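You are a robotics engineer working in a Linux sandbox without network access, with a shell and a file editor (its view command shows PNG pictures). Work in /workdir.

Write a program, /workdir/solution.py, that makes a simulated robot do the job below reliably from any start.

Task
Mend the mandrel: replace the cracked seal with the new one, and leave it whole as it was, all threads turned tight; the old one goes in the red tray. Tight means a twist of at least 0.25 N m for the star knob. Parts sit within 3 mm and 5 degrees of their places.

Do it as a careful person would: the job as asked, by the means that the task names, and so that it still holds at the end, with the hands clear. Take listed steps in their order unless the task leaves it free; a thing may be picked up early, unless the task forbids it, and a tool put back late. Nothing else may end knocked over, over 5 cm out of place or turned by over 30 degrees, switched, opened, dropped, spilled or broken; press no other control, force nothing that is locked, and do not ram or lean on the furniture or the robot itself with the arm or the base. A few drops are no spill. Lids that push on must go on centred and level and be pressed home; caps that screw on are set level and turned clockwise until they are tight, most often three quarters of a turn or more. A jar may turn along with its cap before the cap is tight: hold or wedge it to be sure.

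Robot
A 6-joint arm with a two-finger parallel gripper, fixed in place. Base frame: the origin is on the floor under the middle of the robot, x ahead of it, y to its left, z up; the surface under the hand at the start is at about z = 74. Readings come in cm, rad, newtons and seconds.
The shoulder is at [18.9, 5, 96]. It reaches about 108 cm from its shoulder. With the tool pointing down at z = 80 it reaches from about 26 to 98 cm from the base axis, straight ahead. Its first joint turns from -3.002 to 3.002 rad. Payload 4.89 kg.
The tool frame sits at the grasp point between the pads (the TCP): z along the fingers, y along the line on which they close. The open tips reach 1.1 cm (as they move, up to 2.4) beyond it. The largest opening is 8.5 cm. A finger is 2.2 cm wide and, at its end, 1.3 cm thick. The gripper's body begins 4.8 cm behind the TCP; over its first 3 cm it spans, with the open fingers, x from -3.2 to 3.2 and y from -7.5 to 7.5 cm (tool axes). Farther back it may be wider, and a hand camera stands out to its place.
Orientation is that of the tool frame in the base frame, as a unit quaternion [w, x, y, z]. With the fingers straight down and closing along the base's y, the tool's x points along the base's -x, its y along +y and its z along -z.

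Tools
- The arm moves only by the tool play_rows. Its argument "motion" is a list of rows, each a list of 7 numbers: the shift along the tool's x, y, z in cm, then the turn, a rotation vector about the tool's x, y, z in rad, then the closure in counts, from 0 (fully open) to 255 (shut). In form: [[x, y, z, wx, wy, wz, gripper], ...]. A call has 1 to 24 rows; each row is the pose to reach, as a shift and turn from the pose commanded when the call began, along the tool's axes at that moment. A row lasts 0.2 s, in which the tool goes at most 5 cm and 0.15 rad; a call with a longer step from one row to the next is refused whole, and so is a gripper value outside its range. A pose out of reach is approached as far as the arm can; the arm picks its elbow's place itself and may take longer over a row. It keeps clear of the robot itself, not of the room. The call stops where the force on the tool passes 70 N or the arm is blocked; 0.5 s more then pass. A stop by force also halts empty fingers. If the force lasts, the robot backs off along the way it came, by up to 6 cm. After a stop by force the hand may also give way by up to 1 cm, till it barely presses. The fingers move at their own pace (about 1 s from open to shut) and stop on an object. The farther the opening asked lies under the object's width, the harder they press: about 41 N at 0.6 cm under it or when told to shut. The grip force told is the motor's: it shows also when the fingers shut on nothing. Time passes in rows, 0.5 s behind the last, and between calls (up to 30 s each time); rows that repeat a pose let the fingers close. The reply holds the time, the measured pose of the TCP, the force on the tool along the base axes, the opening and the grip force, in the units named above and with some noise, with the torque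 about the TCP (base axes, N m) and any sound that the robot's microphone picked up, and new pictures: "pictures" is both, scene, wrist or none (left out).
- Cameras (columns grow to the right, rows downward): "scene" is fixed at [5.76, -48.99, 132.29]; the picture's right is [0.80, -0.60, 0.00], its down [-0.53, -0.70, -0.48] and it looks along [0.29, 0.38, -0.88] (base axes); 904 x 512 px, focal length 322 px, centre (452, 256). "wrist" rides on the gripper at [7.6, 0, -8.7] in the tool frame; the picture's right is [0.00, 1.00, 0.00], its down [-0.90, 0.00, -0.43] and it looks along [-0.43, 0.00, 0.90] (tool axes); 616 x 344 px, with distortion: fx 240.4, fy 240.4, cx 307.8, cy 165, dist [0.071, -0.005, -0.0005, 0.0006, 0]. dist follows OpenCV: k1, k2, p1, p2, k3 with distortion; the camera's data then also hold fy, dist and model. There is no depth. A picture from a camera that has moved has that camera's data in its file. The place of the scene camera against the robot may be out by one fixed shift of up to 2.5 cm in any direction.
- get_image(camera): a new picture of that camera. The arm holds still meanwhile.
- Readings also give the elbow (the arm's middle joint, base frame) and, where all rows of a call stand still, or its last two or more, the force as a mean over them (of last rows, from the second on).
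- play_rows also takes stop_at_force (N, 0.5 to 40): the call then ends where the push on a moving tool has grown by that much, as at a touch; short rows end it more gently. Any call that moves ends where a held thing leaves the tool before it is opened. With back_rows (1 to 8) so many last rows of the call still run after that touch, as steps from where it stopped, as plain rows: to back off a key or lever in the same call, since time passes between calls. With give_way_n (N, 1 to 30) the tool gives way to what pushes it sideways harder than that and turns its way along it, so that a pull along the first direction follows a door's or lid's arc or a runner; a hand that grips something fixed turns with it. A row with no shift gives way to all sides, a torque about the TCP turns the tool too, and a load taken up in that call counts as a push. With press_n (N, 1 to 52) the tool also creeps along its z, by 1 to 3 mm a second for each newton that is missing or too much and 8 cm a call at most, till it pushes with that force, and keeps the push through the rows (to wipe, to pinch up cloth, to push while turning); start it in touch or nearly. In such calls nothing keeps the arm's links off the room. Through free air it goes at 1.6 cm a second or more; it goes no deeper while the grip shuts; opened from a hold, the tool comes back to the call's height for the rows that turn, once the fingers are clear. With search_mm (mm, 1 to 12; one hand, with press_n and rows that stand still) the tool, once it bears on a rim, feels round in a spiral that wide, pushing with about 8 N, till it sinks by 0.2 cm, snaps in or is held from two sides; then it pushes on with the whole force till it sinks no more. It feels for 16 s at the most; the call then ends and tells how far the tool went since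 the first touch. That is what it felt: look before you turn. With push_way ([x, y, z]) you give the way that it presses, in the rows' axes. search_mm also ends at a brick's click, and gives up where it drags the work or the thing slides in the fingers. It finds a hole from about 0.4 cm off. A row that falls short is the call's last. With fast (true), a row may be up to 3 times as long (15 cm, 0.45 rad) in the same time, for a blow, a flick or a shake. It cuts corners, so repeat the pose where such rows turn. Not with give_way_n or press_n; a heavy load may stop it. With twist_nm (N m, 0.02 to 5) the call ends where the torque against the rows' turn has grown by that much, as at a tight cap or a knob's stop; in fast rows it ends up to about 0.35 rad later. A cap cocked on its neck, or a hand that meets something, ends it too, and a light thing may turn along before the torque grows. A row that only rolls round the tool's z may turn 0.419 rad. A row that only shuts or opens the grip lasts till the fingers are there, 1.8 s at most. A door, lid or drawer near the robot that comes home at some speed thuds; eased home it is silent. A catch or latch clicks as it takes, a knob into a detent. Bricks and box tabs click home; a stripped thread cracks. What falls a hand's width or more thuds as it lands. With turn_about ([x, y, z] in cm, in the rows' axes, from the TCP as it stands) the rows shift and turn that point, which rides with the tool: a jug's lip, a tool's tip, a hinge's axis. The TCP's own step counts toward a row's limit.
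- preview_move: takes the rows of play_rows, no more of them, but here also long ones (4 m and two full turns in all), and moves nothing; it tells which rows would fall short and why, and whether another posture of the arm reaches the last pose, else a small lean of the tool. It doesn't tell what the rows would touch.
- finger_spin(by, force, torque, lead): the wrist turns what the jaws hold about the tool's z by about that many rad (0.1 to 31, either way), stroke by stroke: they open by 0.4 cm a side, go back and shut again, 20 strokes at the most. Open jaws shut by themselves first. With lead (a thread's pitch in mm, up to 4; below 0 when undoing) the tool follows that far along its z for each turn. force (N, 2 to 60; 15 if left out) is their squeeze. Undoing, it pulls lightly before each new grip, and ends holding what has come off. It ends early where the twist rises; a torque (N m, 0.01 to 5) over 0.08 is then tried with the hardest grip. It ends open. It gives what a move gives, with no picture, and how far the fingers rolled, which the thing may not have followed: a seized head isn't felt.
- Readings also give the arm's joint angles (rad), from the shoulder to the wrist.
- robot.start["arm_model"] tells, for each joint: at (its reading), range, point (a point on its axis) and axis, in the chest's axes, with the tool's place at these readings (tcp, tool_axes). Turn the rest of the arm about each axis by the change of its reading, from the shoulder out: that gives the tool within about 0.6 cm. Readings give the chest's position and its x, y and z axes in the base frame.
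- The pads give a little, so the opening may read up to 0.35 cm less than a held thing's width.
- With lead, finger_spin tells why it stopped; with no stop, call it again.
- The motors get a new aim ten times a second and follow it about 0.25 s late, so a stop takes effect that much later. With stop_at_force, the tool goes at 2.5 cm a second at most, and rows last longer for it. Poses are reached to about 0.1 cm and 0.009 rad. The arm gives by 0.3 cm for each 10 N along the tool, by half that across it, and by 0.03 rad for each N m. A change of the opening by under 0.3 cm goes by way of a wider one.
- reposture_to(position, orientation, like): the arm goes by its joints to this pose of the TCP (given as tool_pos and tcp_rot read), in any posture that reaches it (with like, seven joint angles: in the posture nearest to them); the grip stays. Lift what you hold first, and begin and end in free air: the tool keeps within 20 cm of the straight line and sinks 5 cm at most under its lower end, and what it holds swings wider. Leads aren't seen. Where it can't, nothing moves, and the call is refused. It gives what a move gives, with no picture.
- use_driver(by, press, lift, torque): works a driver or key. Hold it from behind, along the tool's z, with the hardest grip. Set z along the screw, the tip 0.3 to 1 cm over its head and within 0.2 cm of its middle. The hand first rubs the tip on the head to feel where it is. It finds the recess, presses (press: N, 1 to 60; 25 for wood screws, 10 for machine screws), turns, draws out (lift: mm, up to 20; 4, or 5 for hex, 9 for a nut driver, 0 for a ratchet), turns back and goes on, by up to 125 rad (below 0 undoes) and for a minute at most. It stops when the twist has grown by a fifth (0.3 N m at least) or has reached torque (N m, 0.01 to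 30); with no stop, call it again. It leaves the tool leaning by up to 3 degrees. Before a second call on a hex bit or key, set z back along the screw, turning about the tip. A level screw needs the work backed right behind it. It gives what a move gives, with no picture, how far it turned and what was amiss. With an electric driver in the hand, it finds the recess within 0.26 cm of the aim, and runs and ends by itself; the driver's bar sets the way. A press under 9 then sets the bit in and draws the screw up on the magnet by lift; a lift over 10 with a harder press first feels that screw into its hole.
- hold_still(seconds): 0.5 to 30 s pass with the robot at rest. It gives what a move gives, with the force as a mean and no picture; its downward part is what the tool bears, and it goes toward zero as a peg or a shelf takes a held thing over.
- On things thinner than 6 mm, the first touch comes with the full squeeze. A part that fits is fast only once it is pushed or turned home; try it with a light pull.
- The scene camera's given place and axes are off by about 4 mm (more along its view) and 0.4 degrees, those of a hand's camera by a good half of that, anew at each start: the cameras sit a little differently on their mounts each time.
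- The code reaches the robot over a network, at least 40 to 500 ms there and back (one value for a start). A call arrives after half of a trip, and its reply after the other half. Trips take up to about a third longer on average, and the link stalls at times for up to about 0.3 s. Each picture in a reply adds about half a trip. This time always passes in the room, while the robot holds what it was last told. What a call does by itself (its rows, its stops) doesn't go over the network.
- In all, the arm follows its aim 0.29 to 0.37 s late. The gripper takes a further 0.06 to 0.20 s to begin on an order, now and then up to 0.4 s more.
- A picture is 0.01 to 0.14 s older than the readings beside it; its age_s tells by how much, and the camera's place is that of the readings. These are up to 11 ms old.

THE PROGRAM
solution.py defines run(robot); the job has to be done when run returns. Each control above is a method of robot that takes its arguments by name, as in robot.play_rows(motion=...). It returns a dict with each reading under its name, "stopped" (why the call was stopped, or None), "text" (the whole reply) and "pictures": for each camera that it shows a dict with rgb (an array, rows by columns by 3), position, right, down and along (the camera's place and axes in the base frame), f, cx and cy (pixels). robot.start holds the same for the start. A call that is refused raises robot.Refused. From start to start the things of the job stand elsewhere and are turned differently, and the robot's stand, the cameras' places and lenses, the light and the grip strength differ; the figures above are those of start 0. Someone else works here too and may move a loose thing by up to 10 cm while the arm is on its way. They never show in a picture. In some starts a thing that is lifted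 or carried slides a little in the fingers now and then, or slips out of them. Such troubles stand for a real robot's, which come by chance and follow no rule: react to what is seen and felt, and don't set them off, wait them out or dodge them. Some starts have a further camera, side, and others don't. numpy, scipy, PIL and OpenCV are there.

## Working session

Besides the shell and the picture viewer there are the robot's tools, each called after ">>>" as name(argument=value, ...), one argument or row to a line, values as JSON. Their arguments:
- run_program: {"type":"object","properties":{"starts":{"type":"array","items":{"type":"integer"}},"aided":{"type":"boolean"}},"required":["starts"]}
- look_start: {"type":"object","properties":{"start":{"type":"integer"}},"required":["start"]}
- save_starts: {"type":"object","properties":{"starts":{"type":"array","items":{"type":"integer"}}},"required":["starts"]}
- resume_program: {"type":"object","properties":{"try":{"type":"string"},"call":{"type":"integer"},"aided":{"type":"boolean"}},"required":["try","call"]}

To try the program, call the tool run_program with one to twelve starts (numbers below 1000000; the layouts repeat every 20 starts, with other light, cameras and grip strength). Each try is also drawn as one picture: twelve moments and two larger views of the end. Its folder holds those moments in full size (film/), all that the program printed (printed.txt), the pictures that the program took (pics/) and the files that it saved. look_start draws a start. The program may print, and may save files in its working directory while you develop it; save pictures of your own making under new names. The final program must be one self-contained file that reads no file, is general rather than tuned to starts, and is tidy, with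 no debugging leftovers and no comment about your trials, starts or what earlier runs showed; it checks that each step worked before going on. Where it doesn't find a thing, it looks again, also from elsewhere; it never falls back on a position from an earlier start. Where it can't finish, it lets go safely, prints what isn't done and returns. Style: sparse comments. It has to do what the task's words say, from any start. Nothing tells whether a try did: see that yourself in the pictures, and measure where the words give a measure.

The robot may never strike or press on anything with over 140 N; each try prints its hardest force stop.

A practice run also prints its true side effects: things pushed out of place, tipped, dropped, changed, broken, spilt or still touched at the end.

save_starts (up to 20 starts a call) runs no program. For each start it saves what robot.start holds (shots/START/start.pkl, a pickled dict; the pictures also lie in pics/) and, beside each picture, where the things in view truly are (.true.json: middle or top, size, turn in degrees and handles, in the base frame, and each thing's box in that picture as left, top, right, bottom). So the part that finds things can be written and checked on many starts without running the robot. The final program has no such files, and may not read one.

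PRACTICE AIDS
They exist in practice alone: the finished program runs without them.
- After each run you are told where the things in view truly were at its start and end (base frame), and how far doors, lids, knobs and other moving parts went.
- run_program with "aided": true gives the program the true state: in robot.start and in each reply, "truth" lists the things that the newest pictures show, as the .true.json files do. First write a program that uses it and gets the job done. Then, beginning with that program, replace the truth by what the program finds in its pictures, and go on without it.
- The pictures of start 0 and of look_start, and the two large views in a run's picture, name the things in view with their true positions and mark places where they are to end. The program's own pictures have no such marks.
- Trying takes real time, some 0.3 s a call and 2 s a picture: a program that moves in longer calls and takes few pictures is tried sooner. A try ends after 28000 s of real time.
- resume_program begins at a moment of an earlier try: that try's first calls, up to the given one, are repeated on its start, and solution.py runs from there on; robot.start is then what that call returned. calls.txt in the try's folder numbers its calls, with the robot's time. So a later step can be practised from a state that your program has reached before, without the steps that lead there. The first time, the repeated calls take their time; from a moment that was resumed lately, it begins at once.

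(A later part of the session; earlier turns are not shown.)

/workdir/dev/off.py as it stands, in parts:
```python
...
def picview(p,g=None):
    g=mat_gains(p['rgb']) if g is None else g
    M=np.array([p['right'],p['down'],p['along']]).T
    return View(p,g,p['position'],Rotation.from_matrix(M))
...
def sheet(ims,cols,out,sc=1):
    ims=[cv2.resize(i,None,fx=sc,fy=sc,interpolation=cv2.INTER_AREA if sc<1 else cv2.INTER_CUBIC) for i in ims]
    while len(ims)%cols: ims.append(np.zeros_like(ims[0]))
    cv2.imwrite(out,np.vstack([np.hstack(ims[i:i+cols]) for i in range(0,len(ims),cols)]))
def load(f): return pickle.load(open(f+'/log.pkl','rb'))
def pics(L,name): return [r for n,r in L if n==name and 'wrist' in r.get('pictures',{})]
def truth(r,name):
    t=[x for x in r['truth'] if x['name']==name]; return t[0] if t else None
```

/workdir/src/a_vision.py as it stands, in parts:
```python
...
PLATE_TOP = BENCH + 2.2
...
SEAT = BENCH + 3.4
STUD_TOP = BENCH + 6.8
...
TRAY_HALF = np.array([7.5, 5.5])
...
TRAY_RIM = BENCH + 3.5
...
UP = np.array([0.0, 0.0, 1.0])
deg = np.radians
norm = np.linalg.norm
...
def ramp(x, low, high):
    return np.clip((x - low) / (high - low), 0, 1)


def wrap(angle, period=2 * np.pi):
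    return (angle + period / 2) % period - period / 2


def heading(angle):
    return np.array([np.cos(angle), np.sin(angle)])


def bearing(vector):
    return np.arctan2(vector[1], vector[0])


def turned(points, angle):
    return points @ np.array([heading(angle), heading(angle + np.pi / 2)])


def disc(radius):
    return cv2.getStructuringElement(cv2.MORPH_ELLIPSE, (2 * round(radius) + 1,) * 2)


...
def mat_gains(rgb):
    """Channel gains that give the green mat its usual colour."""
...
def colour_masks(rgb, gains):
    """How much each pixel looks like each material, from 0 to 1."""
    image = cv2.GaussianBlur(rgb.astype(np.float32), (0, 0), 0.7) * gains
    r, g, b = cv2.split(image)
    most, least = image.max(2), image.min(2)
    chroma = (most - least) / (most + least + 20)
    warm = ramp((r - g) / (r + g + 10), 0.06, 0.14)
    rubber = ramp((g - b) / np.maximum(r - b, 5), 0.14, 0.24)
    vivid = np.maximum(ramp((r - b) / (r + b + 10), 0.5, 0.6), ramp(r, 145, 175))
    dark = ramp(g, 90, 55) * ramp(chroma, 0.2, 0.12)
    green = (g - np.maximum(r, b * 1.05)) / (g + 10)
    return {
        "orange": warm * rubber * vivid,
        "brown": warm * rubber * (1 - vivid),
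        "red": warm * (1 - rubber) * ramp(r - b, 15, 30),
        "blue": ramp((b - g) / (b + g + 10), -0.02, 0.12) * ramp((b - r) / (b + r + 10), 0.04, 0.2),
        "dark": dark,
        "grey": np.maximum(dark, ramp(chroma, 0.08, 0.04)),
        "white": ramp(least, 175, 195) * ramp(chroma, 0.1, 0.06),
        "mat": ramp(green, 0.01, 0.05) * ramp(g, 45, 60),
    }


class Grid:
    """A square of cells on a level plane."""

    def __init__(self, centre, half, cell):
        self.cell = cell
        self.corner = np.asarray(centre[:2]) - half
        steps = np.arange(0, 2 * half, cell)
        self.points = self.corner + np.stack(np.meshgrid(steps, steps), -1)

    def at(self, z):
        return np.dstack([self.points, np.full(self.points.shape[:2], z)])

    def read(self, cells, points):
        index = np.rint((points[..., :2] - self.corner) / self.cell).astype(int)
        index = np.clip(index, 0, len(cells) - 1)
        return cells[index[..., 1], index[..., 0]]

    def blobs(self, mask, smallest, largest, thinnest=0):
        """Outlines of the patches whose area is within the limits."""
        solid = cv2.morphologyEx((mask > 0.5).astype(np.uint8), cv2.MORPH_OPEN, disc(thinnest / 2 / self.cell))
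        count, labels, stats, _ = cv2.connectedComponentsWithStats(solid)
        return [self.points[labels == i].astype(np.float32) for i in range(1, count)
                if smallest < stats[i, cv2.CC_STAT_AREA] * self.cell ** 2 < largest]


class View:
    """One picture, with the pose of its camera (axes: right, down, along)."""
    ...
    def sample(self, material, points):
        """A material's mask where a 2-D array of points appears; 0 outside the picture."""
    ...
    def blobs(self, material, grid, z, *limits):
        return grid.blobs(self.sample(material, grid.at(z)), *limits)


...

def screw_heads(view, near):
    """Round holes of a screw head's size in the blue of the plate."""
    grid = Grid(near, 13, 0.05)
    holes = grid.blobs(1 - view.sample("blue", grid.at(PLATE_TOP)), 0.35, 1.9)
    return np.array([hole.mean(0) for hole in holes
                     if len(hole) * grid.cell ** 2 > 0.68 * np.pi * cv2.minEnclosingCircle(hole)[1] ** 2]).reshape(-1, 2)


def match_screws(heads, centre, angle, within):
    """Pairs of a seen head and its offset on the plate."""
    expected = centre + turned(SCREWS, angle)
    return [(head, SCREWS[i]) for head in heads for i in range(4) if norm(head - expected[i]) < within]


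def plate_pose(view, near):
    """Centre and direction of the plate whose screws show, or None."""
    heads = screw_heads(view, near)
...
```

View /workdir/dev/m.png

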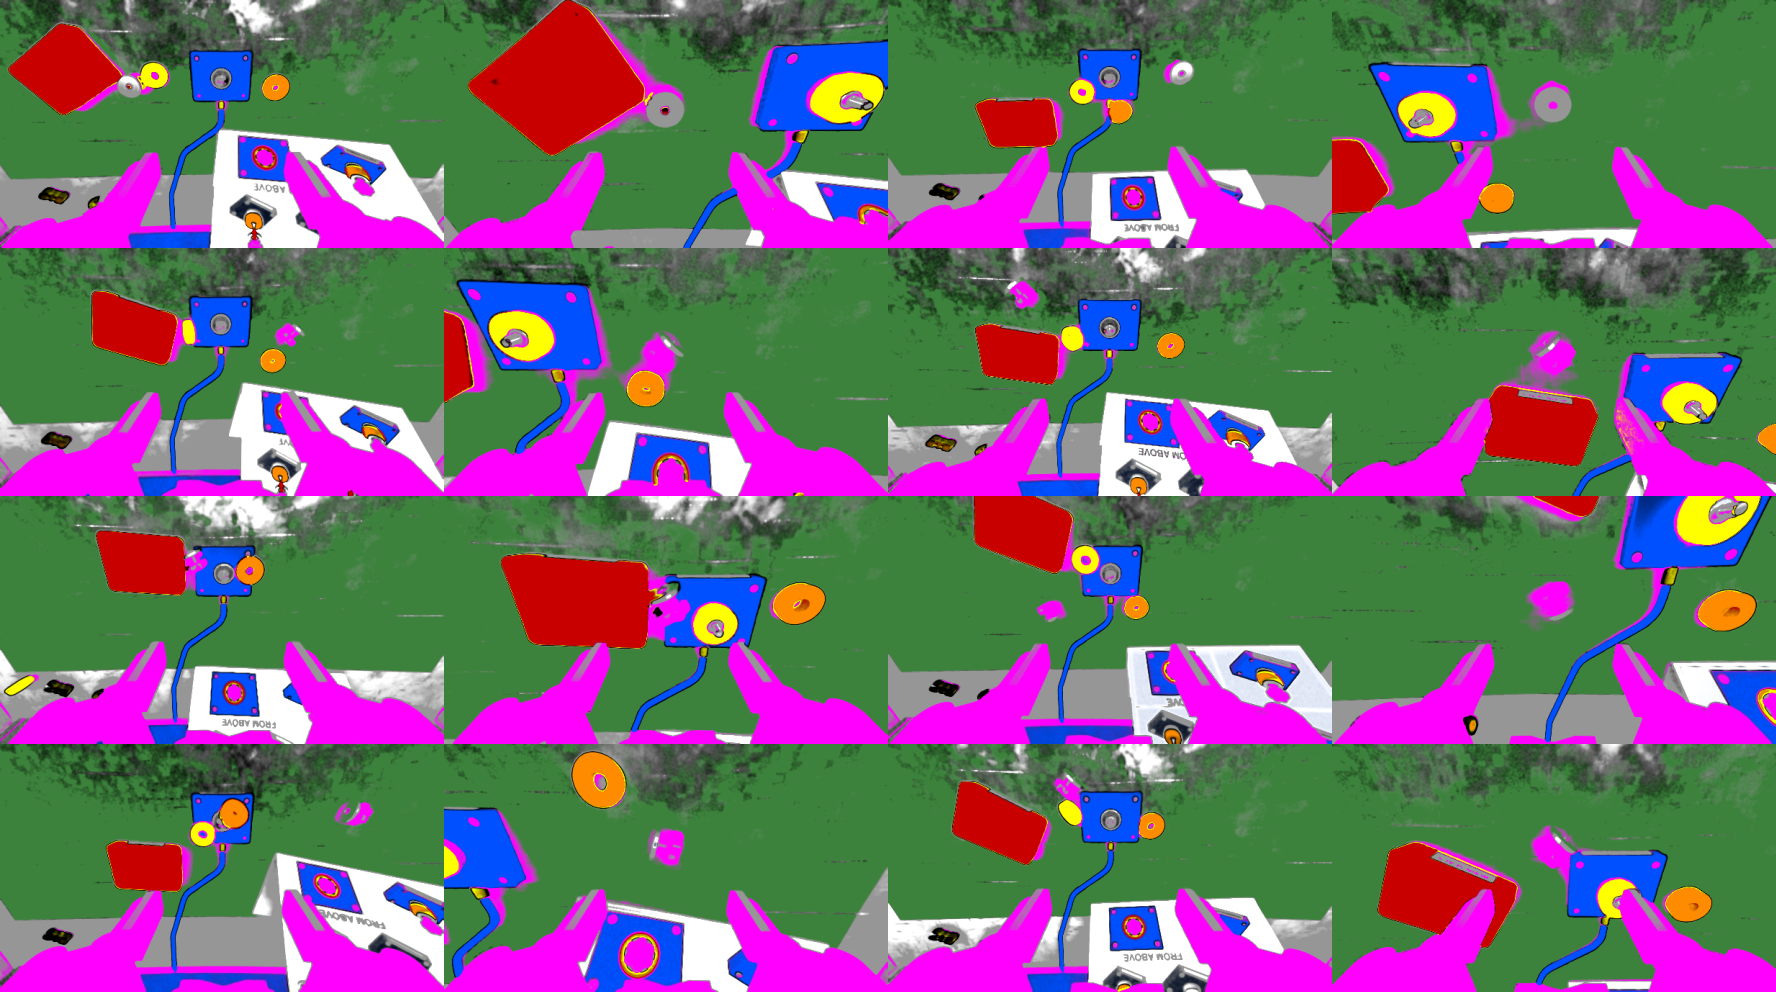

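```bash
cd /workdir; python3 - <<'E'
s=open('src/a_vision.py').read()
a=s.index("    dark = ramp(g, 90"); b=s.index("class Grid")
s=s[:a]+'''    green = (g - (r + b) / 2) / (g + 10)
    dark = ramp(g, 90, 60) * ramp(chroma, 0.2, 0.12) * ramp(g - (r + b) / 2, 11, 6)
    blue = ramp((b - g) / (b + g + 10), -0.02, 0.12) * ramp((b - r) / (b + r + 10), 0.04, 0.2)
    white = ramp(least, 175, 195) * ramp(chroma, 0.1, 0.06)
    return {
        "orange": warm * rubber * vivid,
        "brown": warm * rubber * (1 - vivid),
        "red": warm * (1 - rubber) * ramp(r - b, 15, 30),
        "blue": blue,
        "dark": dark,
        "grey": np.maximum(dark, ramp(green, 0.09, 0.04) * ramp(chroma, 0.1, 0.06)),
        "white": white,
        "mat": ramp(green, 0.05, 0.1) * ramp(chroma, 0.3, 0.22) * (1 - warm) * (1 - blue) * (1 - dark),
        "bare": 1 - np.maximum.reduce([warm, blue, dark, white, ramp(chroma, 0.22, 0.3)]),
    }


'''+s[b:]
open('src/a_vision.py','w').write(s)
E
cat > src/b_fit.py <<'E'


# ---------------------------------------------------------------- poses of the parts

def cylinder_outline(eye, rays, low, high, radius, lobes=0.0, bore=0.0, rounding=0.15):
    """Signed distance of each ray from the outline of a cylinder along z."""
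    rise = np.where(abs(rays[2]) < 1e-4, 1e-4, rays[2])
    spread = rays[0] ** 2 + rays[1] ** 2 + 1e-9
    ends = np.sort([(low + rounding - eye[2]) / rise, (high - rounding - eye[2]) / rise], 0)
    nearest = -(eye[0] * rays[0] + eye[1] * rays[1]) / spread

    def beyond(along, radius):
        x, y = eye[0] + along * rays[0], eye[1] + along * rays[1]
        r = np.sqrt(x * x + y * y) + 1e-6
        slope = (x * rays[0] + y * rays[1]) / r / rise
        if lobes:
            radius = radius + lobes * np.cos(6 * np.arctan2(y, x))
            slope = slope * ((along == ends[0]) | (along == ends[1]))
        return (r - radius) / np.sqrt(1 + slope * slope)

    offsets = np.linspace(-1.2, 1.2, 5) if lobes else np.zeros(1)
    along = np.clip(nearest + offsets[:, None, None] / np.sqrt(spread), *ends)
    outside = beyond(along, radius - rounding).min(0) - rounding
    if bore:
        outside = np.maximum(outside, -beyond(ends, bore + rounding).max(0) - rounding)
    return outside


def draw_seal(eye, rays, fill):
    return [fill(cylinder_outline(eye, rays, -0.9, 0.9, 2.6, bore=1.0))]


def draw_knob(eye, rays, fill):
    """The knob's black plastic, and the whole knob with its steel washer."""
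    head = fill(cylinder_outline(eye, rays, 0.25, 1.75, 2.04, lobes=0.21, rounding=0.25))
    hub = fill(cylinder_outline(eye, rays, -1.5, 0.5, 1.05))
    washer = fill(cylinder_outline(eye, rays, -1.75, -1.35, 2.2, rounding=0.05))
    black = np.maximum(head, hub)
    whole = np.maximum(black, washer)
    if eye[2] < -1.75:
        bore = fill(cylinder_outline(eye, rays, -1.76, -1.74, 0.52, rounding=0))
        black = np.maximum(black * (1 - washer), bore)
    return [black, whole]


@dataclass(eq=False)
class Part:
    name: str
    materials: dict
    draw: callable
    radius: float
    height: float
    grip_height: float
    most_lean: float


NEW_SEAL = Part("new seal", {"orange": 1}, draw_seal, 2.6, 1.8, 2.5, deg(45))
OLD_SEAL = Part("cracked seal", {"brown": 1}, draw_seal, 2.6, 1.8, 2.5, deg(45))
KNOB = Part("star knob", {"dark": 1, "grey": 0.5}, draw_knob, 2.25, 3.5, 3.5, deg(70))


@dataclass
class Pose:
    centre: np.ndarray
    rotation: Rotation
    match: float = 0.0
    misfit: float = np.inf

    @property
    def axis(self):
        return self.rotation.apply(UP)

    @property
    def tilt(self):
        return np.arccos(np.clip(self.axis[2], -1, 1))

    @property
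    def spin(self):
        return bearing(self.rotation.apply([1, 0, 0]))


class Outlines:
    """Fits a part's drawn outline to what some views show around a point."""

    def __init__(self, part, views, around, cell, half=4.2):
        self.part, self.cell, self.patches = part, cell, []
        steps = np.arange(-half, half, cell / 2)
        for view in views:
            sight = (around - view.position) / norm(around - view.position)
            across = np.cross(sight, view.rotation.apply([0, 1, 0]))
            across /= norm(across)
            points = around + steps[:, None, None] * np.cross(sight, across) + steps[:, None] * across
            seen = [cv2.blur(view.sample(material, points), (3, 3))[::2, ::2] for material in part.materials]
            rays = points[::2, ::2] - view.position
            rays = np.moveaxis(rays / norm(rays, axis=2, keepdims=True), 2, 0)
            self.patches.append((view.position, rays.astype(np.float32), seen))

    def compare(self, pose, swell):
        def fill(distance):
            return 0.5 - 0.5 * np.tanh((distance - swell) / (0.7 * self.cell))

        inverse = pose.rotation.as_matrix().T.astype(np.float32)
        for position, rays, seen in self.patches:
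            eye = inverse @ (position - pose.centre).astype(np.float32)
            drawn = self.part.draw(eye, np.tensordot(inverse, rays, 1), fill)
            yield from zip(drawn, seen, self.part.materials.values())

    def fit(self, start, free=(0, 1, 2, 3, 4, 5), rounds=12):
        """Free are any of the shifts x, y, z (0-2) and the turns about the part's axes (3-5)."""
        def unpack(values):
            change = np.zeros(7)
            change[[*free, 6]] = values
            return Pose(start.centre + change[:3], start.rotation * Rotation.from_rotvec(change[3:6] / 2)), change[6]

        def residuals(values):
            errors = [weight * cv2.GaussianBlur(drawn - seen, (0, 0), 0.8).ravel()
                      for drawn, seen, weight in self.compare(*unpack(values))]
            return np.concatenate([*errors, 0.1 * values, 20 * values[-1:]]) * self.cell

        def slopes(values):
            here = residuals(values)
            return np.array([residuals(values + step) - here for step in 0.02 * np.eye(len(values))]).T / 0.02

        result = least_squares(residuals, np.zeros(len(free) + 1), slopes, method="lm", max_nfev=rounds, ftol=1e-3)
        pose, swell = unpack(result.x)
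        pose.misfit = result.cost
        pose.match = min(self.overlap(pose, swell))
        return pose

    def overlap(self, pose, swell):
        """For each view, how well drawn and seen agree on and near the part."""
        shared, total = [], []
        for drawn, seen, weight in self.compare(pose, swell):
            near = cv2.dilate((drawn > 0.5).astype(np.uint8), disc(0.6 / self.cell))
            shared.append(weight * np.minimum(drawn, seen).sum())
            total.append(weight * (np.maximum(drawn, seen) * near).sum() + 1)
        shape = len(self.patches), -1
        return np.reshape(shared, shape).sum(1) / np.reshape(total, shape).sum(1)


def fit_pose(part, views, around):
    """The part's pose however it lies, from several views."""
    rough = Outlines(part, views, around, 0.35, half=5)
    if part is KNOB:
        tries = [(0, 0, 0), (0, 0, 30), (0, 180, 0), (0, 180, 30)]
        tries += [(way, tilt, 30) for way in range(0, 360, 60) for tilt in (40, 90, 140)]
    else:
        tries = [(0, 0, 0)] + [(way, tilt, 0) for way in range(0, 360, 60) for tilt in (30, 70)]
    poses = [rough.fit(Pose(around, Rotation.from_euler("ZYZ", angles, degrees=True))) for angles in tries]
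    poses.sort(key=lambda pose: pose.misfit)
    fine = Outlines(part, views, poses[0].centre, 0.14)
    best = min((fine.fit(pose) for pose in poses[:3]), key=lambda pose: pose.misfit)
    if part is not KNOB and best.axis[2] < 0:
        best.rotation = best.rotation * Rotation.from_rotvec([np.pi, 0, 0])
    return best
E
cat > dev/t2.py <<'E'
exec(open('dev/off.py').read())
ims=[]; rng=np.random.default_rng(0)
def overlay(part,views,pose):
    o=Outlines(part,views,pose.centre,0.07); out=[]
    for i,(d,s,w) in enumerate(o.compare(pose,0)):
        if w==1: out.append((np.dstack([s,s*0.5+d*0.5,d])*255).astype(np.uint8))
    return np.hstack(out)
for s in (0,1,3,4,7,8,12,13,15,16,18,19):
    L=load(f'runs/012_start{s}'); g=mat_gains(pics(L,'survey')[0]['pictures']['wrist']['rgb'])
    for part in (KNOB,OLD_SEAL,NEW_SEAL):
        R=pics(L,'v '+part.name)[1:]
        if not R: ims.append(np.zeros((120,360,3),np.uint8)); continue
        V=[picview(r['pictures']['wrist'],g) for r in R]; t=truth(R[-1],part.name); c=np.array(t['centre']); t0=time.time()
        p=fit_pose(part,V,np.array([*(c[:2]+rng.normal(0,0.6,2)),76.5]))
        print(s,part.name,p.centre-c,'tilt',round(np.degrees(p.tilt)),t['tilt'],'spin',round(np.degrees(wrap(p.spin-deg(t['yaw']),np.pi/3))),'match %.2f misfit %.2f t %.1f'%(p.match,p.misfit,time.time()-t0))
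        ims.append(overlay(part,V,p)[:120,:360])
sheet(ims,3,'dev/m.png',1.1)
E
python3 dev/t2.py
```

```text
0 star knob [ 0.05 -0.09  0.63] tilt 177 180 spin 29 match 0.68 misfit 6.17 t 8.9
0 cracked seal [-0.1  -0.28  0.69] tilt 2 180 spin -15 match 0.91 misfit 0.98 t 1.9
0 new seal [ 0.02 -0.24  0.57] tilt 2 180 spin -29 match 0.94 misfit 0.26 t 2.1
1 star knob [-0.13 -0.12 -0.08] tilt 177 180 spin -28 match 0.89 misfit 0.15 t 9.8
1 cracked seal [-0.19 -0.13  0.09] tilt 5 0 spin -6 match 0.94 misfit 0.46 t 1.8
1 new seal [-0.09 -0.04  0.08] tilt 25 157 spin -20 match 0.89 misfit 1.35 t 2.1
3 star knob [-0.16  0.09  0.18] tilt 96 90 spin 7 match 0.76 misfit 2.17 t 11.1
3 cracked seal [-0.11 -0.08 -0.17] tilt 68 68 spin -2 match 0.91 misfit 0.63 t 2.2
3 new seal [-0.15  0.17  0.26] tilt 6 0 spin -16 match 0.93 misfit 0.35 t 2.1
4 star knob [ 0.02  0.1  -0.17] tilt 3 0 spin -27 match 0.86 misfit 3.59 t 8.8
4 new seal [-0.06  0.04  0.04] tilt 1 180 spin 5 match 0.92 misfit 0.37 t 2.0
7 star knob [-0.18 -0.12  0.45] tilt 97 92 spin -2 match 0.77 misfit 1.99 t 9.2
7 cracked seal [-0.14 -0.28  0.31] tilt 34 147 spin -16 match 0.96 misfit 0.27 t 2.0
7 new seal [-0.11 -0.26  0.24] tilt 1 0 spin 27 match 0.92 misfit 0.39 t 1.9
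8 star knob [ 0.17 -0.24 -0.44] tilt 91 91 spin -6 match 0.61 misfit 13.18 t 9.9
8 cracked seal [ 0.22 -0.12 -0.14] tilt 90 90 spin -1 match 0.94 misfit 0.29 t 2.0
8 new seal [ 0.31 -0.23 -0.17] tilt 1 0 spin 7 match 0.93 misfit 0.34 t 1.9
12 star knob [0.17 0.1  0.12] tilt 178 180 spin -30 match 0.91 misfit 0.12 t 8.8
12 cracked seal [0.05 0.24 0.3 ] tilt 3 180 spin -6 match 0.90 misfit 0.74 t 2.6
12 new seal [0.25 0.2  0.03] tilt 1 0 spin -5 match 0.94 misfit 0.23 t 2.5
13 star knob [-0.06 -0.33 -0.12] tilt 98 92 spin 15 match 0.77 misfit 1.36 t 10.2
13 cracked seal [-0.01 -0.18 -0.01] tilt 2 0 spin -10 match 0.94 misfit 0.35 t 2.3
13 new seal [-0.02 -0.12 -0.03] tilt 4 0 spin -11 match 0.94 misfit 0.21 t 2.3
15 star knob [-0.05  0.03  0.14] tilt 95 92 spin -21 match 0.74 misfit 2.27 t 11.3
15 cracked seal [ 0.09 -0.08 -0.03] tilt 3 0 spin 19 match 0.90 misfit 1.18 t 2.0
15 new seal [ 0.1   0.05 -0.07] tilt 49 46 spin 22 match 0.95 misfit 0.22 t 2.0
16 star knob [-1.26 -0.08  0.35] tilt 145 180 spin -3 match 0.70 misfit 5.81 t 8.9
16 cracked seal [-0.33  0.27  0.11] tilt 1 0 spin -2 match 0.92 misfit 0.70 t 1.7
16 new seal [-0.36  0.38  0.37] tilt 89 90 spin 8 match 0.85 misfit 0.37 t 1.9
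18 star knob [-0.27  0.33  0.63] tilt 96 92 spin 12 match 0.75 misfit 1.80 t 9.6
18 cracked seal [-0.11  0.19  0.58] tilt 29 0 spin 6 match 0.89 misfit 1.31 t 1.5
18 new seal [-0.08  0.16  0.65] tilt 3 0 spin 26 match 0.89 misfit 0.53 t 2.2
19 star knob [0.4  0.25 0.39] tilt 99 92 spin -15 match 0.71 misfit 5.02 t 12.9
19 cracked seal [0.28 0.16 0.03] tilt 50 130 spin 29 match 0.96 misfit 0.14 t 3.7
19 new seal [0.34 0.21 0.48] tilt 3 180 spin 5 match 0.93 misfit 0.27 t 2.6
```

View /workdir/dev/m.png

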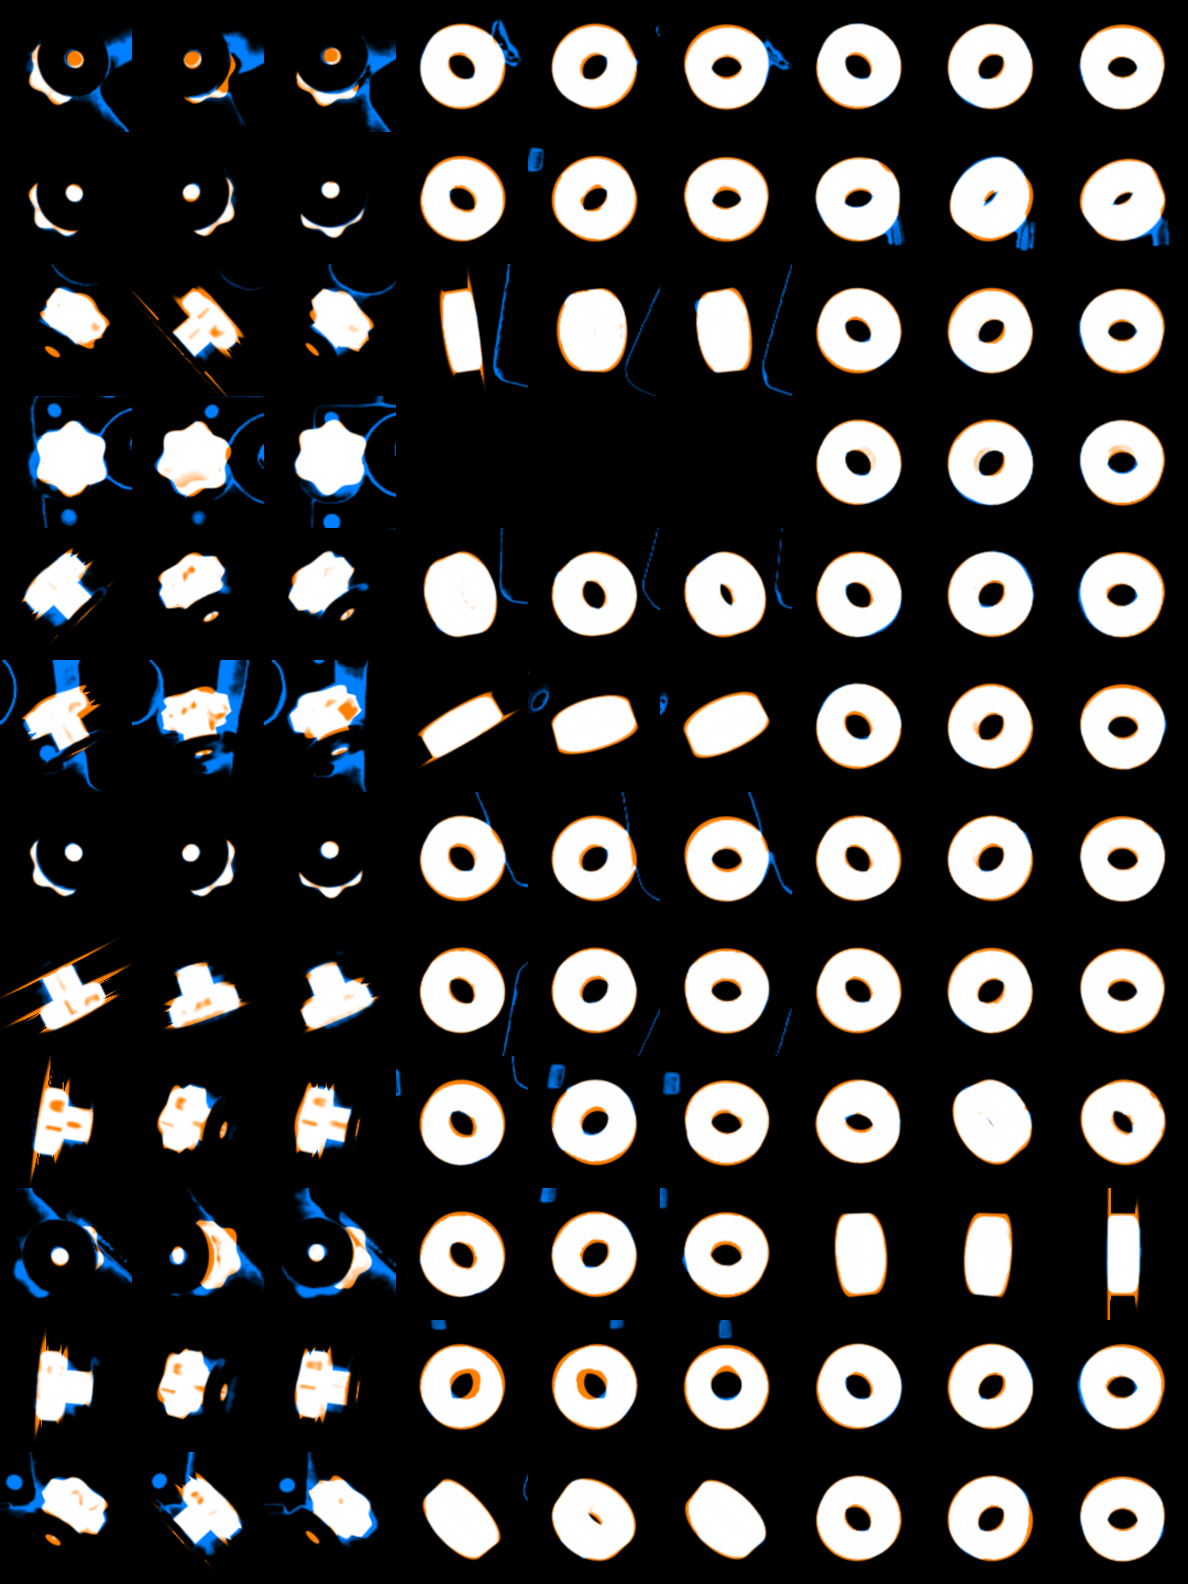

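```bash
cd /workdir; python3 - <<'E'
s=open('src/b_fit.py').read()
s=s.replace('''    outside = beyond(along, radius - rounding).min(0) - rounding
''','''    beside = np.hypot(eye[0] + nearest * rays[0], eye[1] + nearest * rays[1]) - radius - lobes
    outside = np.maximum(beyond(along, radius - rounding).min(0) - rounding, beside)
''')
a=s.index("@dataclass(eq=False)"); b=s.index("@dataclass\nclass Pose")
s=s[:a]+'''@dataclass(eq=False)
class Part:
    name: str
    materials: dict
    draw: callable
    radius: float
    height: float
    grip_point: float
    most_lean: float

    def points(self, pose):
        """Points on the part's two end faces."""
        face = [r * self.radius * heading(a) for r in (0, 0.5, 1) for a in deg(np.arange(0, 360, 20))]
        return pose.centre + pose.rotation.apply([[*p, end * self.height / 2] for p in face for end in (-1, 1)])


NEW_SEAL = Part("new seal", {"orange": 1}, draw_seal, 2.6, 1.8, 0.0, deg(45))
OLD_SEAL = Part("cracked seal", {"brown": 1}, draw_seal, 2.6, 1.8, 0.0, deg(45))
KNOB = Part("star knob", {"dark": 1, "grey": 0.6}, draw_knob, 2.25, 3.5, 1.0, deg(70))


'''+s[b:]
s=s.replace("def __init__(self, part, views, around, cell, half=4.2):","def __init__(self, part, views, around, stud, cell=0.14, half=4.2):")
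s=s.replace('''            self.patches.append((view.position, rays.astype(np.float32), seen))
''','''            clear = cylinder_outline(view.position - [*stud, 0], rays, SEAT, STUD_TOP, 0.9) > 0.1
            self.patches.append((view.position, rays.astype(np.float32), seen, clear))
''')
s=s.replace("for position, rays, seen in self.patches:","for position, rays, seen, clear in self.patches:")
s=s.replace('''            yield from zip(drawn, seen, self.part.materials.values())
''','''            for ours, theirs, weight in zip(drawn, seen, self.part.materials.values()):
                yield ours * clear, theirs * clear, weight
''')
s=s.replace('''            errors = [weight * cv2.GaussianBlur(drawn - seen, (0, 0), 0.8).ravel()
                      for drawn, seen, weight in self.compare(*unpack(values))]
            return np.concatenate([*errors, 0.1 * values, 20 * values[-1:]]) * self.cell
''','''            errors = np.concatenate([weight * cv2.GaussianBlur(drawn - seen, (0, 0), 0.8).ravel()
                                     for drawn, seen, weight in self.compare(*unpack(values))])
            # What is seen but not drawn may be a shadow or another thing, so it counts less.
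            errors[errors < 0] *= 0.6
            return np.concatenate([errors, 0.1 * values, 20 * values[-1:]]) * self.cell
''')
s=s.replace("def fit_pose(part, views, around):","def fit_pose(part, views, around, stud):").replace("Outlines(part, views, around, 0.35, half=5)","Outlines(part, views, around, stud, cell=0.35, half=5)").replace("Outlines(part, views, poses[0].centre, 0.14)","Outlines(part, views, poses[0].centre, stud)")
open('src/b_fit.py','w').write(s)
s=open('src/a_vision.py').read()
s+='''

def calibrate(views, centre, angle):
    """The plate's pose and the error of the camera's mount, from the screws in several views."""
    sightings = [(view, view.rotation.inv().apply([*head, PLATE_TOP] - view.position), screw)
                 for view in views for head, screw in match_screws(screw_heads(view, centre), centre, angle, 1.6)]
    if len(sightings) < 3 * len(views):
        return None

    def residuals(values):
        shift, twist = values[3:6], Rotation.from_rotvec(values[6:])
        errors = []
        for view, ray, screw in sightings:
            eye, ray = view.position + view.rotation.apply(shift), (view.rotation * twist).apply(ray)
            hit = eye + ray * (PLATE_TOP - eye[2]) / ray[2]
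            errors.extend((hit[:2] - values[:2] - turned(screw, values[2])) / 0.06)
        return np.array([*errors, *shift / 0.3, *values[6:] / 0.008])

    result = least_squares(residuals, [*centre, angle, 0, 0, 0, 0, 0, 0], loss="soft_l1", x_scale="jac")
    if np.median(abs(result.fun)) > 2.5:
        return None
    return result.x[:2], result.x[2], result.x[3:6], Rotation.from_rotvec(result.x[6:])


def tray_pose(view, near):
    """Centre and long direction of the tray, if the view shows all of it."""
    for blob in view.blobs("red", Grid(near, 40, 0.25), TRAY_RIM - 0.5, 110, 280, 1.0):
        centre, (a, b), angle = cv2.minAreaRect(blob)
        if (abs(sorted([a, b], reverse=True) - 2 * TRAY_HALF - 0.6) < 1.6).all():
            return np.array(centre), deg(angle) + (a < b) * np.pi / 2
    return None
'''
open('src/a_vision.py','w').write(s)
E
cat > dev/t2.py <<'E'
exec(open('dev/off.py').read())
ims=[]; rng=np.random.default_rng(0)
MP=np.array([7.56,0,-8.8]); MR=Rotation.from_matrix(np.array([[0,1,0],[-0.9027,0,-0.4303],[-0.4303,0,0.9027]]).T)
def cv(r,g,mp=MP,mr=MR):
    q=r['tcp_rot']; C=Rotation.from_matrix(r['cr']); T=C*Rotation.from_rotvec(0.3*(C.inv()*Rotation.from_quat(q[1:]+q[:1])).as_rotvec())
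    return View(r['pictures']['wrist'],g,0.7*r['cp']+0.3*np.array(r['tool_pos'])+T.apply(mp),T*mr)
def overlay(part,views,pose,k):
    o=Outlines(part,views,pose.centre,k,0.07); out=[]
    for i,(d,s,w) in enumerate(o.compare(pose,0)):
        if w==1: out.append((np.dstack([s,s*0.5+d*0.5,d])*255).astype(np.uint8))
    return np.hstack(out)
def setup(f):
    L=load(f); r=pics(L,'survey')[0]; g=mat_gains(r['pictures']['wrist']['rgb']); k=np.array(truth(r,'star knob')['centre'][:2])
    V=[cv(x,g) for x in [r]+pics(L,'calib')]
    c,a=plate_pose(V[0],k+1); c2,a2,sh,tw=calibrate(V,c,a)
    tr=tray_pose(V[0],k); t=truth(r,'tray')
    print(f,'plate',c-k,c2-k,round(a2,3),sh,tw.as_rotvec()*100,'tray',None if tr is None else (tr[0]-t['centre'][:2],round(np.degrees(wrap(tr[1]-deg(t['yaw']),np.pi)))))
    return L,g,k,MP+MR.apply(sh),MR*tw
if __name__=='__main__':
  for s in (0,1,3,4,7,8,12,13,15,16,18,19):
    L,g,k,mp,mr=setup(f'runs/012_start{s}')
    for part in (KNOB,OLD_SEAL,NEW_SEAL):
        R=pics(L,'v '+part.name)[1:]
        if not R: ims.append(np.zeros((120,360,3),np.uint8)); continue
        V=[cv(r,g,mp,mr) for r in R]; t=truth(R[-1],part.name); c=np.array(t['centre']); t0=time.time()
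        p=fit_pose(part,V,np.array([*(c[:2]+rng.normal(0,0.6,2)),76.5]),k)
        print('   ',part.name,p.centre-c,'tilt',round(np.degrees(p.tilt)),t['tilt'],'match %.2f misfit %.2f t %.1f'%(p.match,p.misfit,time.time()-t0))
        ims.append(overlay(part,V,p,k)[:120,:360])
  sheet(ims,3,'dev/m.png',1.1)
E
python3 dev/t2.py
```

```text
Traceback (most recent call last):
  File "/workdir/dev/t2.py", line 21, in <module>
    L,g,k,mp,mr=setup(f'runs/012_start{s}')
                ~~~~~^^^^^^^^^^^^^^^^^^^^^^
  File "/workdir/dev/t2.py", line 15, in setup
    c,a=plate_pose(V[0],k+1); c2,a2,sh,tw=calibrate(V,c,a)
    ^^^
TypeError: cannot unpack non-iterable NoneType object
```

```bash
cd /workdir; cat > dev/t3.py <<'E'
__name__='x'
exec(open('dev/t2.py').read())
ims=[]
for s in (0,1,3,7,8,13,15,19):
    L=load(f'runs/012_start{s}'); r=pics(L,'survey')[0]; g=mat_gains(r['pictures']['wrist']['rgb']); k=np.array(truth(r,'star knob')['centre'][:2])
    for x in [r]+pics(L,'calib'):
        v=cv(x,g); G=Grid(k,8,0.08); ims.append(cv2.cvtColor((v.sample('blue',G.at(PLATE_TOP))*255).astype(np.uint8),cv2.COLOR_GRAY2BGR))
        print(s,len(screw_heads(v,k)),end='; ')
sheet(ims,8,'dev/m.png',1)
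E
python3 dev/t3.py
```

```text
0 2; 0 3; 0 4; 0 3; 1 2; 1 3; 1 4; 1 3; 3 2; 3 3; 3 4; 3 3; 7 4; 7 3; 7 4; 7 3; 8 3; 8 3; 8 4; 8 3; 13 4; 13 3; 13 4; 13 3; 15 2; 15 3; 15 4; 15 3; 19 4; 19 3; 19 4; 19 3; 
```

View /workdir/dev/m.png

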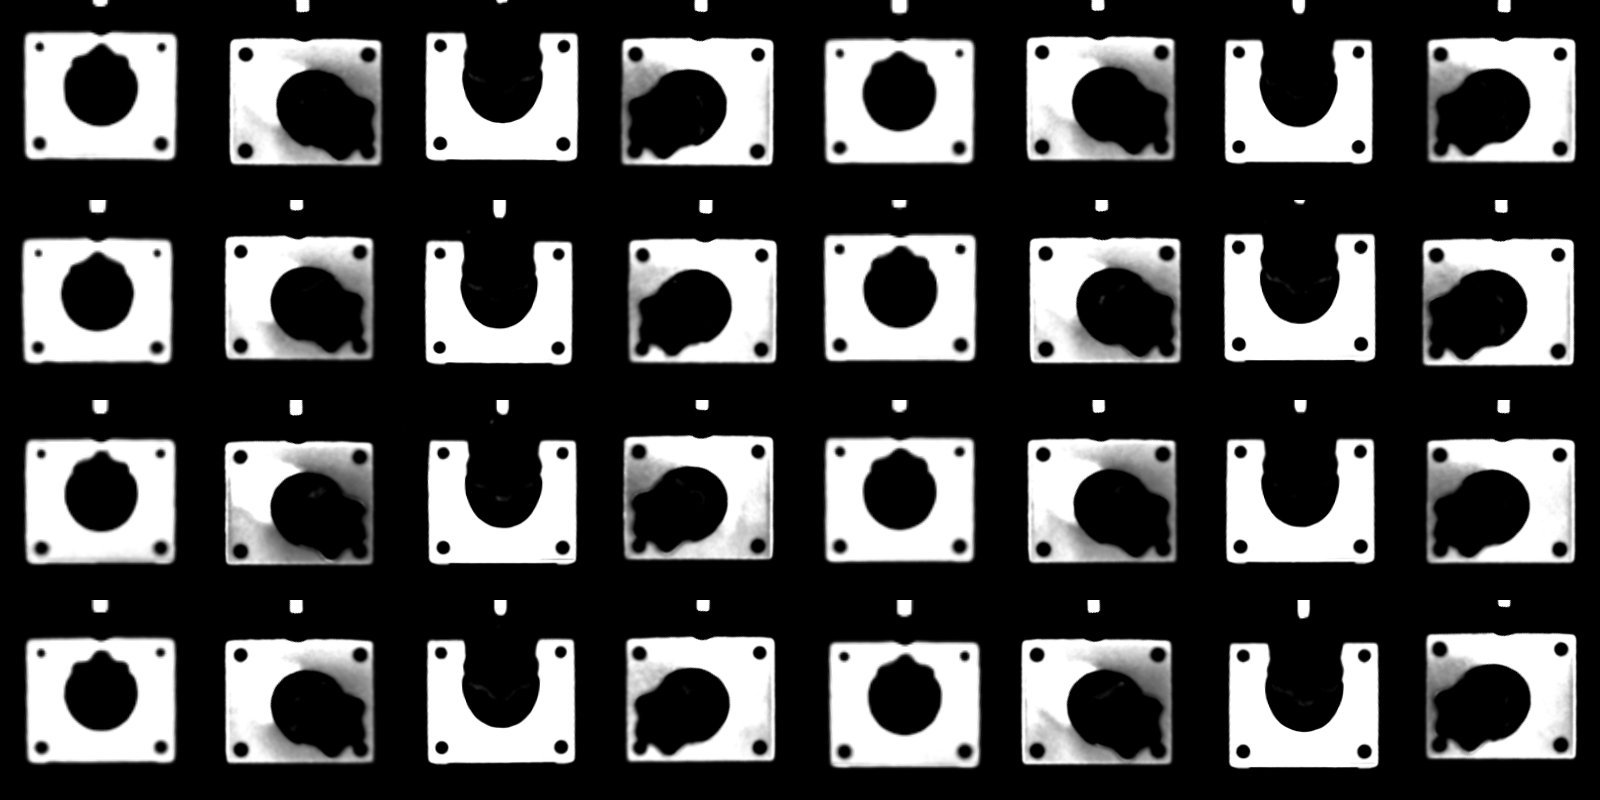

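```bash
cd /workdir; python3 - <<'E'
s=open('src/a_vision.py').read()
s=s.replace("blue = ramp((b - g) / (b + g + 10), -0.02, 0.12) * ramp((b - r) / (b + r + 10), 0.04, 0.2)","blue = ramp((b - g) / (b + g + 10), -0.03, 0.03) * ramp((b - r) / (b + r + 10), 0.05, 0.13)")
s=s.replace('''        "white": white,
''','''        "white": white,
        "light": b / 255,
''')
a=s.index("def screw_heads"); b=s.index("def match_screws")
s=s[:a]+'''def screw_heads(view, near):
    """Round dark spots of a screw head's size on blue."""
    grid = Grid(near, 12, 0.06)
    light, blue = (view.sample(material, grid.at(PLATE_TOP)) for material in ("light", "blue"))
    around = cv2.morphologyEx(light, cv2.MORPH_CLOSE, disc(0.9 / grid.cell))
    heads = []
    for spot in grid.blobs(light < 0.7 * around, 0.45, 1.7, 0.3):
        centre = spot.mean(0)
        rim = centre + 0.9 * heading(np.arange(0, 2 * np.pi, 0.3)).T
        roundness = len(spot) * grid.cell ** 2 / (np.pi * cv2.minEnclosingCircle(spot)[1] ** 2)
        if roundness > 0.75 and grid.read(blue, rim).mean() > 0.6:
            heads.append(centre)
    return heads


'''+s[b:]
open('src/a_vision.py','w').write(s)
E
python3 dev/t3.py; echo; python3 dev/t2.py
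```

```text
0 4; 0 4; 0 4; 0 4; 1 4; 1 4; 1 4; 1 4; 3 4; 3 4; 3 4; 3 4; 7 4; 7 4; 7 4; 7 4; 8 4; 8 4; 8 4; 8 4; 13 4; 13 4; 13 4; 13 4; 15 4; 15 4; 15 4; 15 4; 19 4; 19 4; 19 4; 19 4; 
runs/012_start0 plate [-0.   -0.43] [ 0.09 -0.  ] 0.003 [-0.13 -0.37  0.32] [0.35 0.5  0.24] tray (array([-0.11, -0.44]), 0)
    star knob [ 0.07  0.03 -0.06] tilt 174 180 match 0.69 misfit 3.27 t 12.3
    cracked seal [ 0.1  -0.05  0.07] tilt 1 180 match 0.90 misfit 0.52 t 3.2
    new seal [0.12 0.09 0.43] tilt 4 180 match 0.91 misfit 0.23 t 3.2
runs/012_start1 plate [-0.07  0.  ] [-0.01 -0.01] 0.001 [ 0.15 -0.16 -0.11] [-0.49 -0.18 -0.16] tray (array([0.32, 0.15]), 0)
    star knob [-0.05  0.   -0.07] tilt 177 180 match 0.92 misfit 0.09 t 12.6
    cracked seal [-0.05 -0.01  0.06] tilt 4 0 match 0.94 misfit 0.22 t 2.3
    new seal [0.03 0.03 0.23] tilt 26 157 match 0.91 misfit 0.56 t 1.8
runs/012_start3 plate [-0.23 -0.01] [-0.01 -0.01] 0.003 [-0.01  0.06 -0.21] [0.   0.55 0.26] tray (array([-0.04, -0.01]), 0)
    star knob [-0.12 -0.1   0.05] tilt 89 90 match 0.75 misfit 1.84 t 12.8
    cracked seal [-0.04  0.01 -0.13] tilt 68 68 match 0.94 misfit 0.26 t 2.5
    new seal [-0.06  0.12  0.24] tilt 3 0 match 0.92 misfit 0.19 t 3.4
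runs/012_start4 plate [0.05 0.14] [-0.04 -0.02] 0.003 [ 0.06  0.09 -0.01] [-0.2  -0.33 -0.18] tray (array([0.11, 0.16]), 0)
    star knob [-0.03  0.02 -0.17] tilt 1 0 match 0.87 misfit 1.59 t 9.7
    new seal [-0.05  0.09  0.07] tilt 1 180 match 0.93 misfit 0.16 t 3.1
runs/012_start7 plate [-0.02 -0.29] [ 0.06 -0.01] -0.001 [ 0.11 -0.42  0.19] [-0.19 -0.05 -0.1 ] tray (array([-0.11, -0.27]), 0)
    star knob [ 0.07 -0.03 -0.14] tilt 93 92 match 0.74 misfit 2.05 t 12.0
    cracked seal [0.01 0.13 0.12] tilt 35 147 match 0.94 misfit 0.18 t 2.4
    new seal [ 0.04 -0.01 -0.18] tilt 26 0 match 0.88 misfit 0.47 t 2.1
runs/012_start8 plate [0.05 0.02] [-0.02  0.05] -0.003 [-0.4  -0.13 -0.16] [-0.29  0.77  0.48] tray (array([ 0.21, -0.04]), 0)
    star knob [ 0.1  -0.25 -0.3 ] tilt 80 91 match 0.61 misfit 5.85 t 11.6
    cracked seal [ 0.02 -0.09 -0.13] tilt 90 90 match 0.92 misfit 0.15 t 2.3
    new seal [ 0.01 -0.11 -0.08] tilt 3 0 match 0.93 misfit 0.18 t 2.2
runs/012_start12 plate [0.2  0.21] [ 0.04 -0.01] 0.002 [-0.12  0.02  0.08] [-0.43 -0.08  0.04] tray (array([0.6 , 0.25]), 0)
    star knob [-0.06 -0.   -0.23] tilt 178 180 match 0.90 misfit 0.11 t 7.9
    cracked seal [-0.04  0.   -0.2 ] tilt 5 180 match 0.89 misfit 0.39 t 2.4
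    new seal [0.   0.06 0.25] tilt 3 0 match 0.93 misfit 0.18 t 2.1
runs/012_start13 plate [-0.05 -0.12] [0.05 0.04] -0.003 [-0.03 -0.12 -0.11] [0.06 0.31 0.14] tray (array([ 0.04, -0.18]), 0)
    star knob [ 0.02 -0.19 -0.23] tilt 102 92 match 0.79 misfit 1.15 t 10.6
    cracked seal [ 0.02 -0.06 -0.19] tilt 4 0 match 0.91 misfit 0.33 t 2.2
    new seal [ 0.04 -0.02 -0.07] tilt 3 0 match 0.95 misfit 0.11 t 2.3
runs/012_start15 plate [ 0.05 -0.05] [-0.    0.03] -0.006 [-0.08 -0.06 -0.08] [-0.01  0.06  0.08] tray (array([0.17, 0.16]), 1)
    star knob [-0.07  0.01  0.  ] tilt 96 92 match 0.74 misfit 1.92 t 15.7
    cracked seal [ 0.   -0.04  0.06] tilt 3 0 match 0.91 misfit 0.49 t 3.3
    new seal [0.01 0.21 0.13] tilt 50 46 match 0.93 misfit 0.18 t 3.0
runs/012_start16 plate [-0.47  0.3 ] [ 0.01 -0.02] 0.001 [0.16 0.21 0.19] [-0.18  0.81  0.18] tray (array([-0.37,  0.58]), 0)
    star knob [-0.83 -0.46  0.24] tilt 150 180 match 0.70 misfit 2.79 t 13.5
    cracked seal [-0.03 -0.05  0.02] tilt 7 0 match 0.90 misfit 0.45 t 2.8
    new seal [-0.01  0.08  0.31] tilt 89 90 match 0.85 misfit 0.16 t 2.8
runs/012_start18 plate [-0.1   0.19] [ 0.03 -0.01] 0.004 [ 0.2  -0.32  0.59] [-0.92 -0.12 -0.18] tray (array([-0.18,  0.26]), 1)
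    star knob [-0.19  0.04  0.02] tilt 98 92 match 0.75 misfit 1.53 t 11.1
    cracked seal [ 0.01  0.06 -0.01] tilt 6 0 match 0.95 misfit 0.22 t 2.8
    new seal [0.06 0.08 0.09] tilt 3 0 match 0.95 misfit 0.14 t 2.9
runs/012_start19 plate [0.34 0.27] [0.02 0.06] -0.002 [-0.18  0.11  0.27] [-0.03 -0.36 -0.05] tray (array([0.4 , 0.39]), 0)
    star knob [-0.11 -0.19 -0.13] tilt 90 92 match 0.70 misfit 3.40 t 11.2
    cracked seal [ 0.02 -0.02 -0.04] tilt 50 130 match 0.93 misfit 0.14 t 2.4
    new seal [ 0.06 -0.05  0.19] tilt 2 180 match 0.93 misfit 0.23 t 2.4
```

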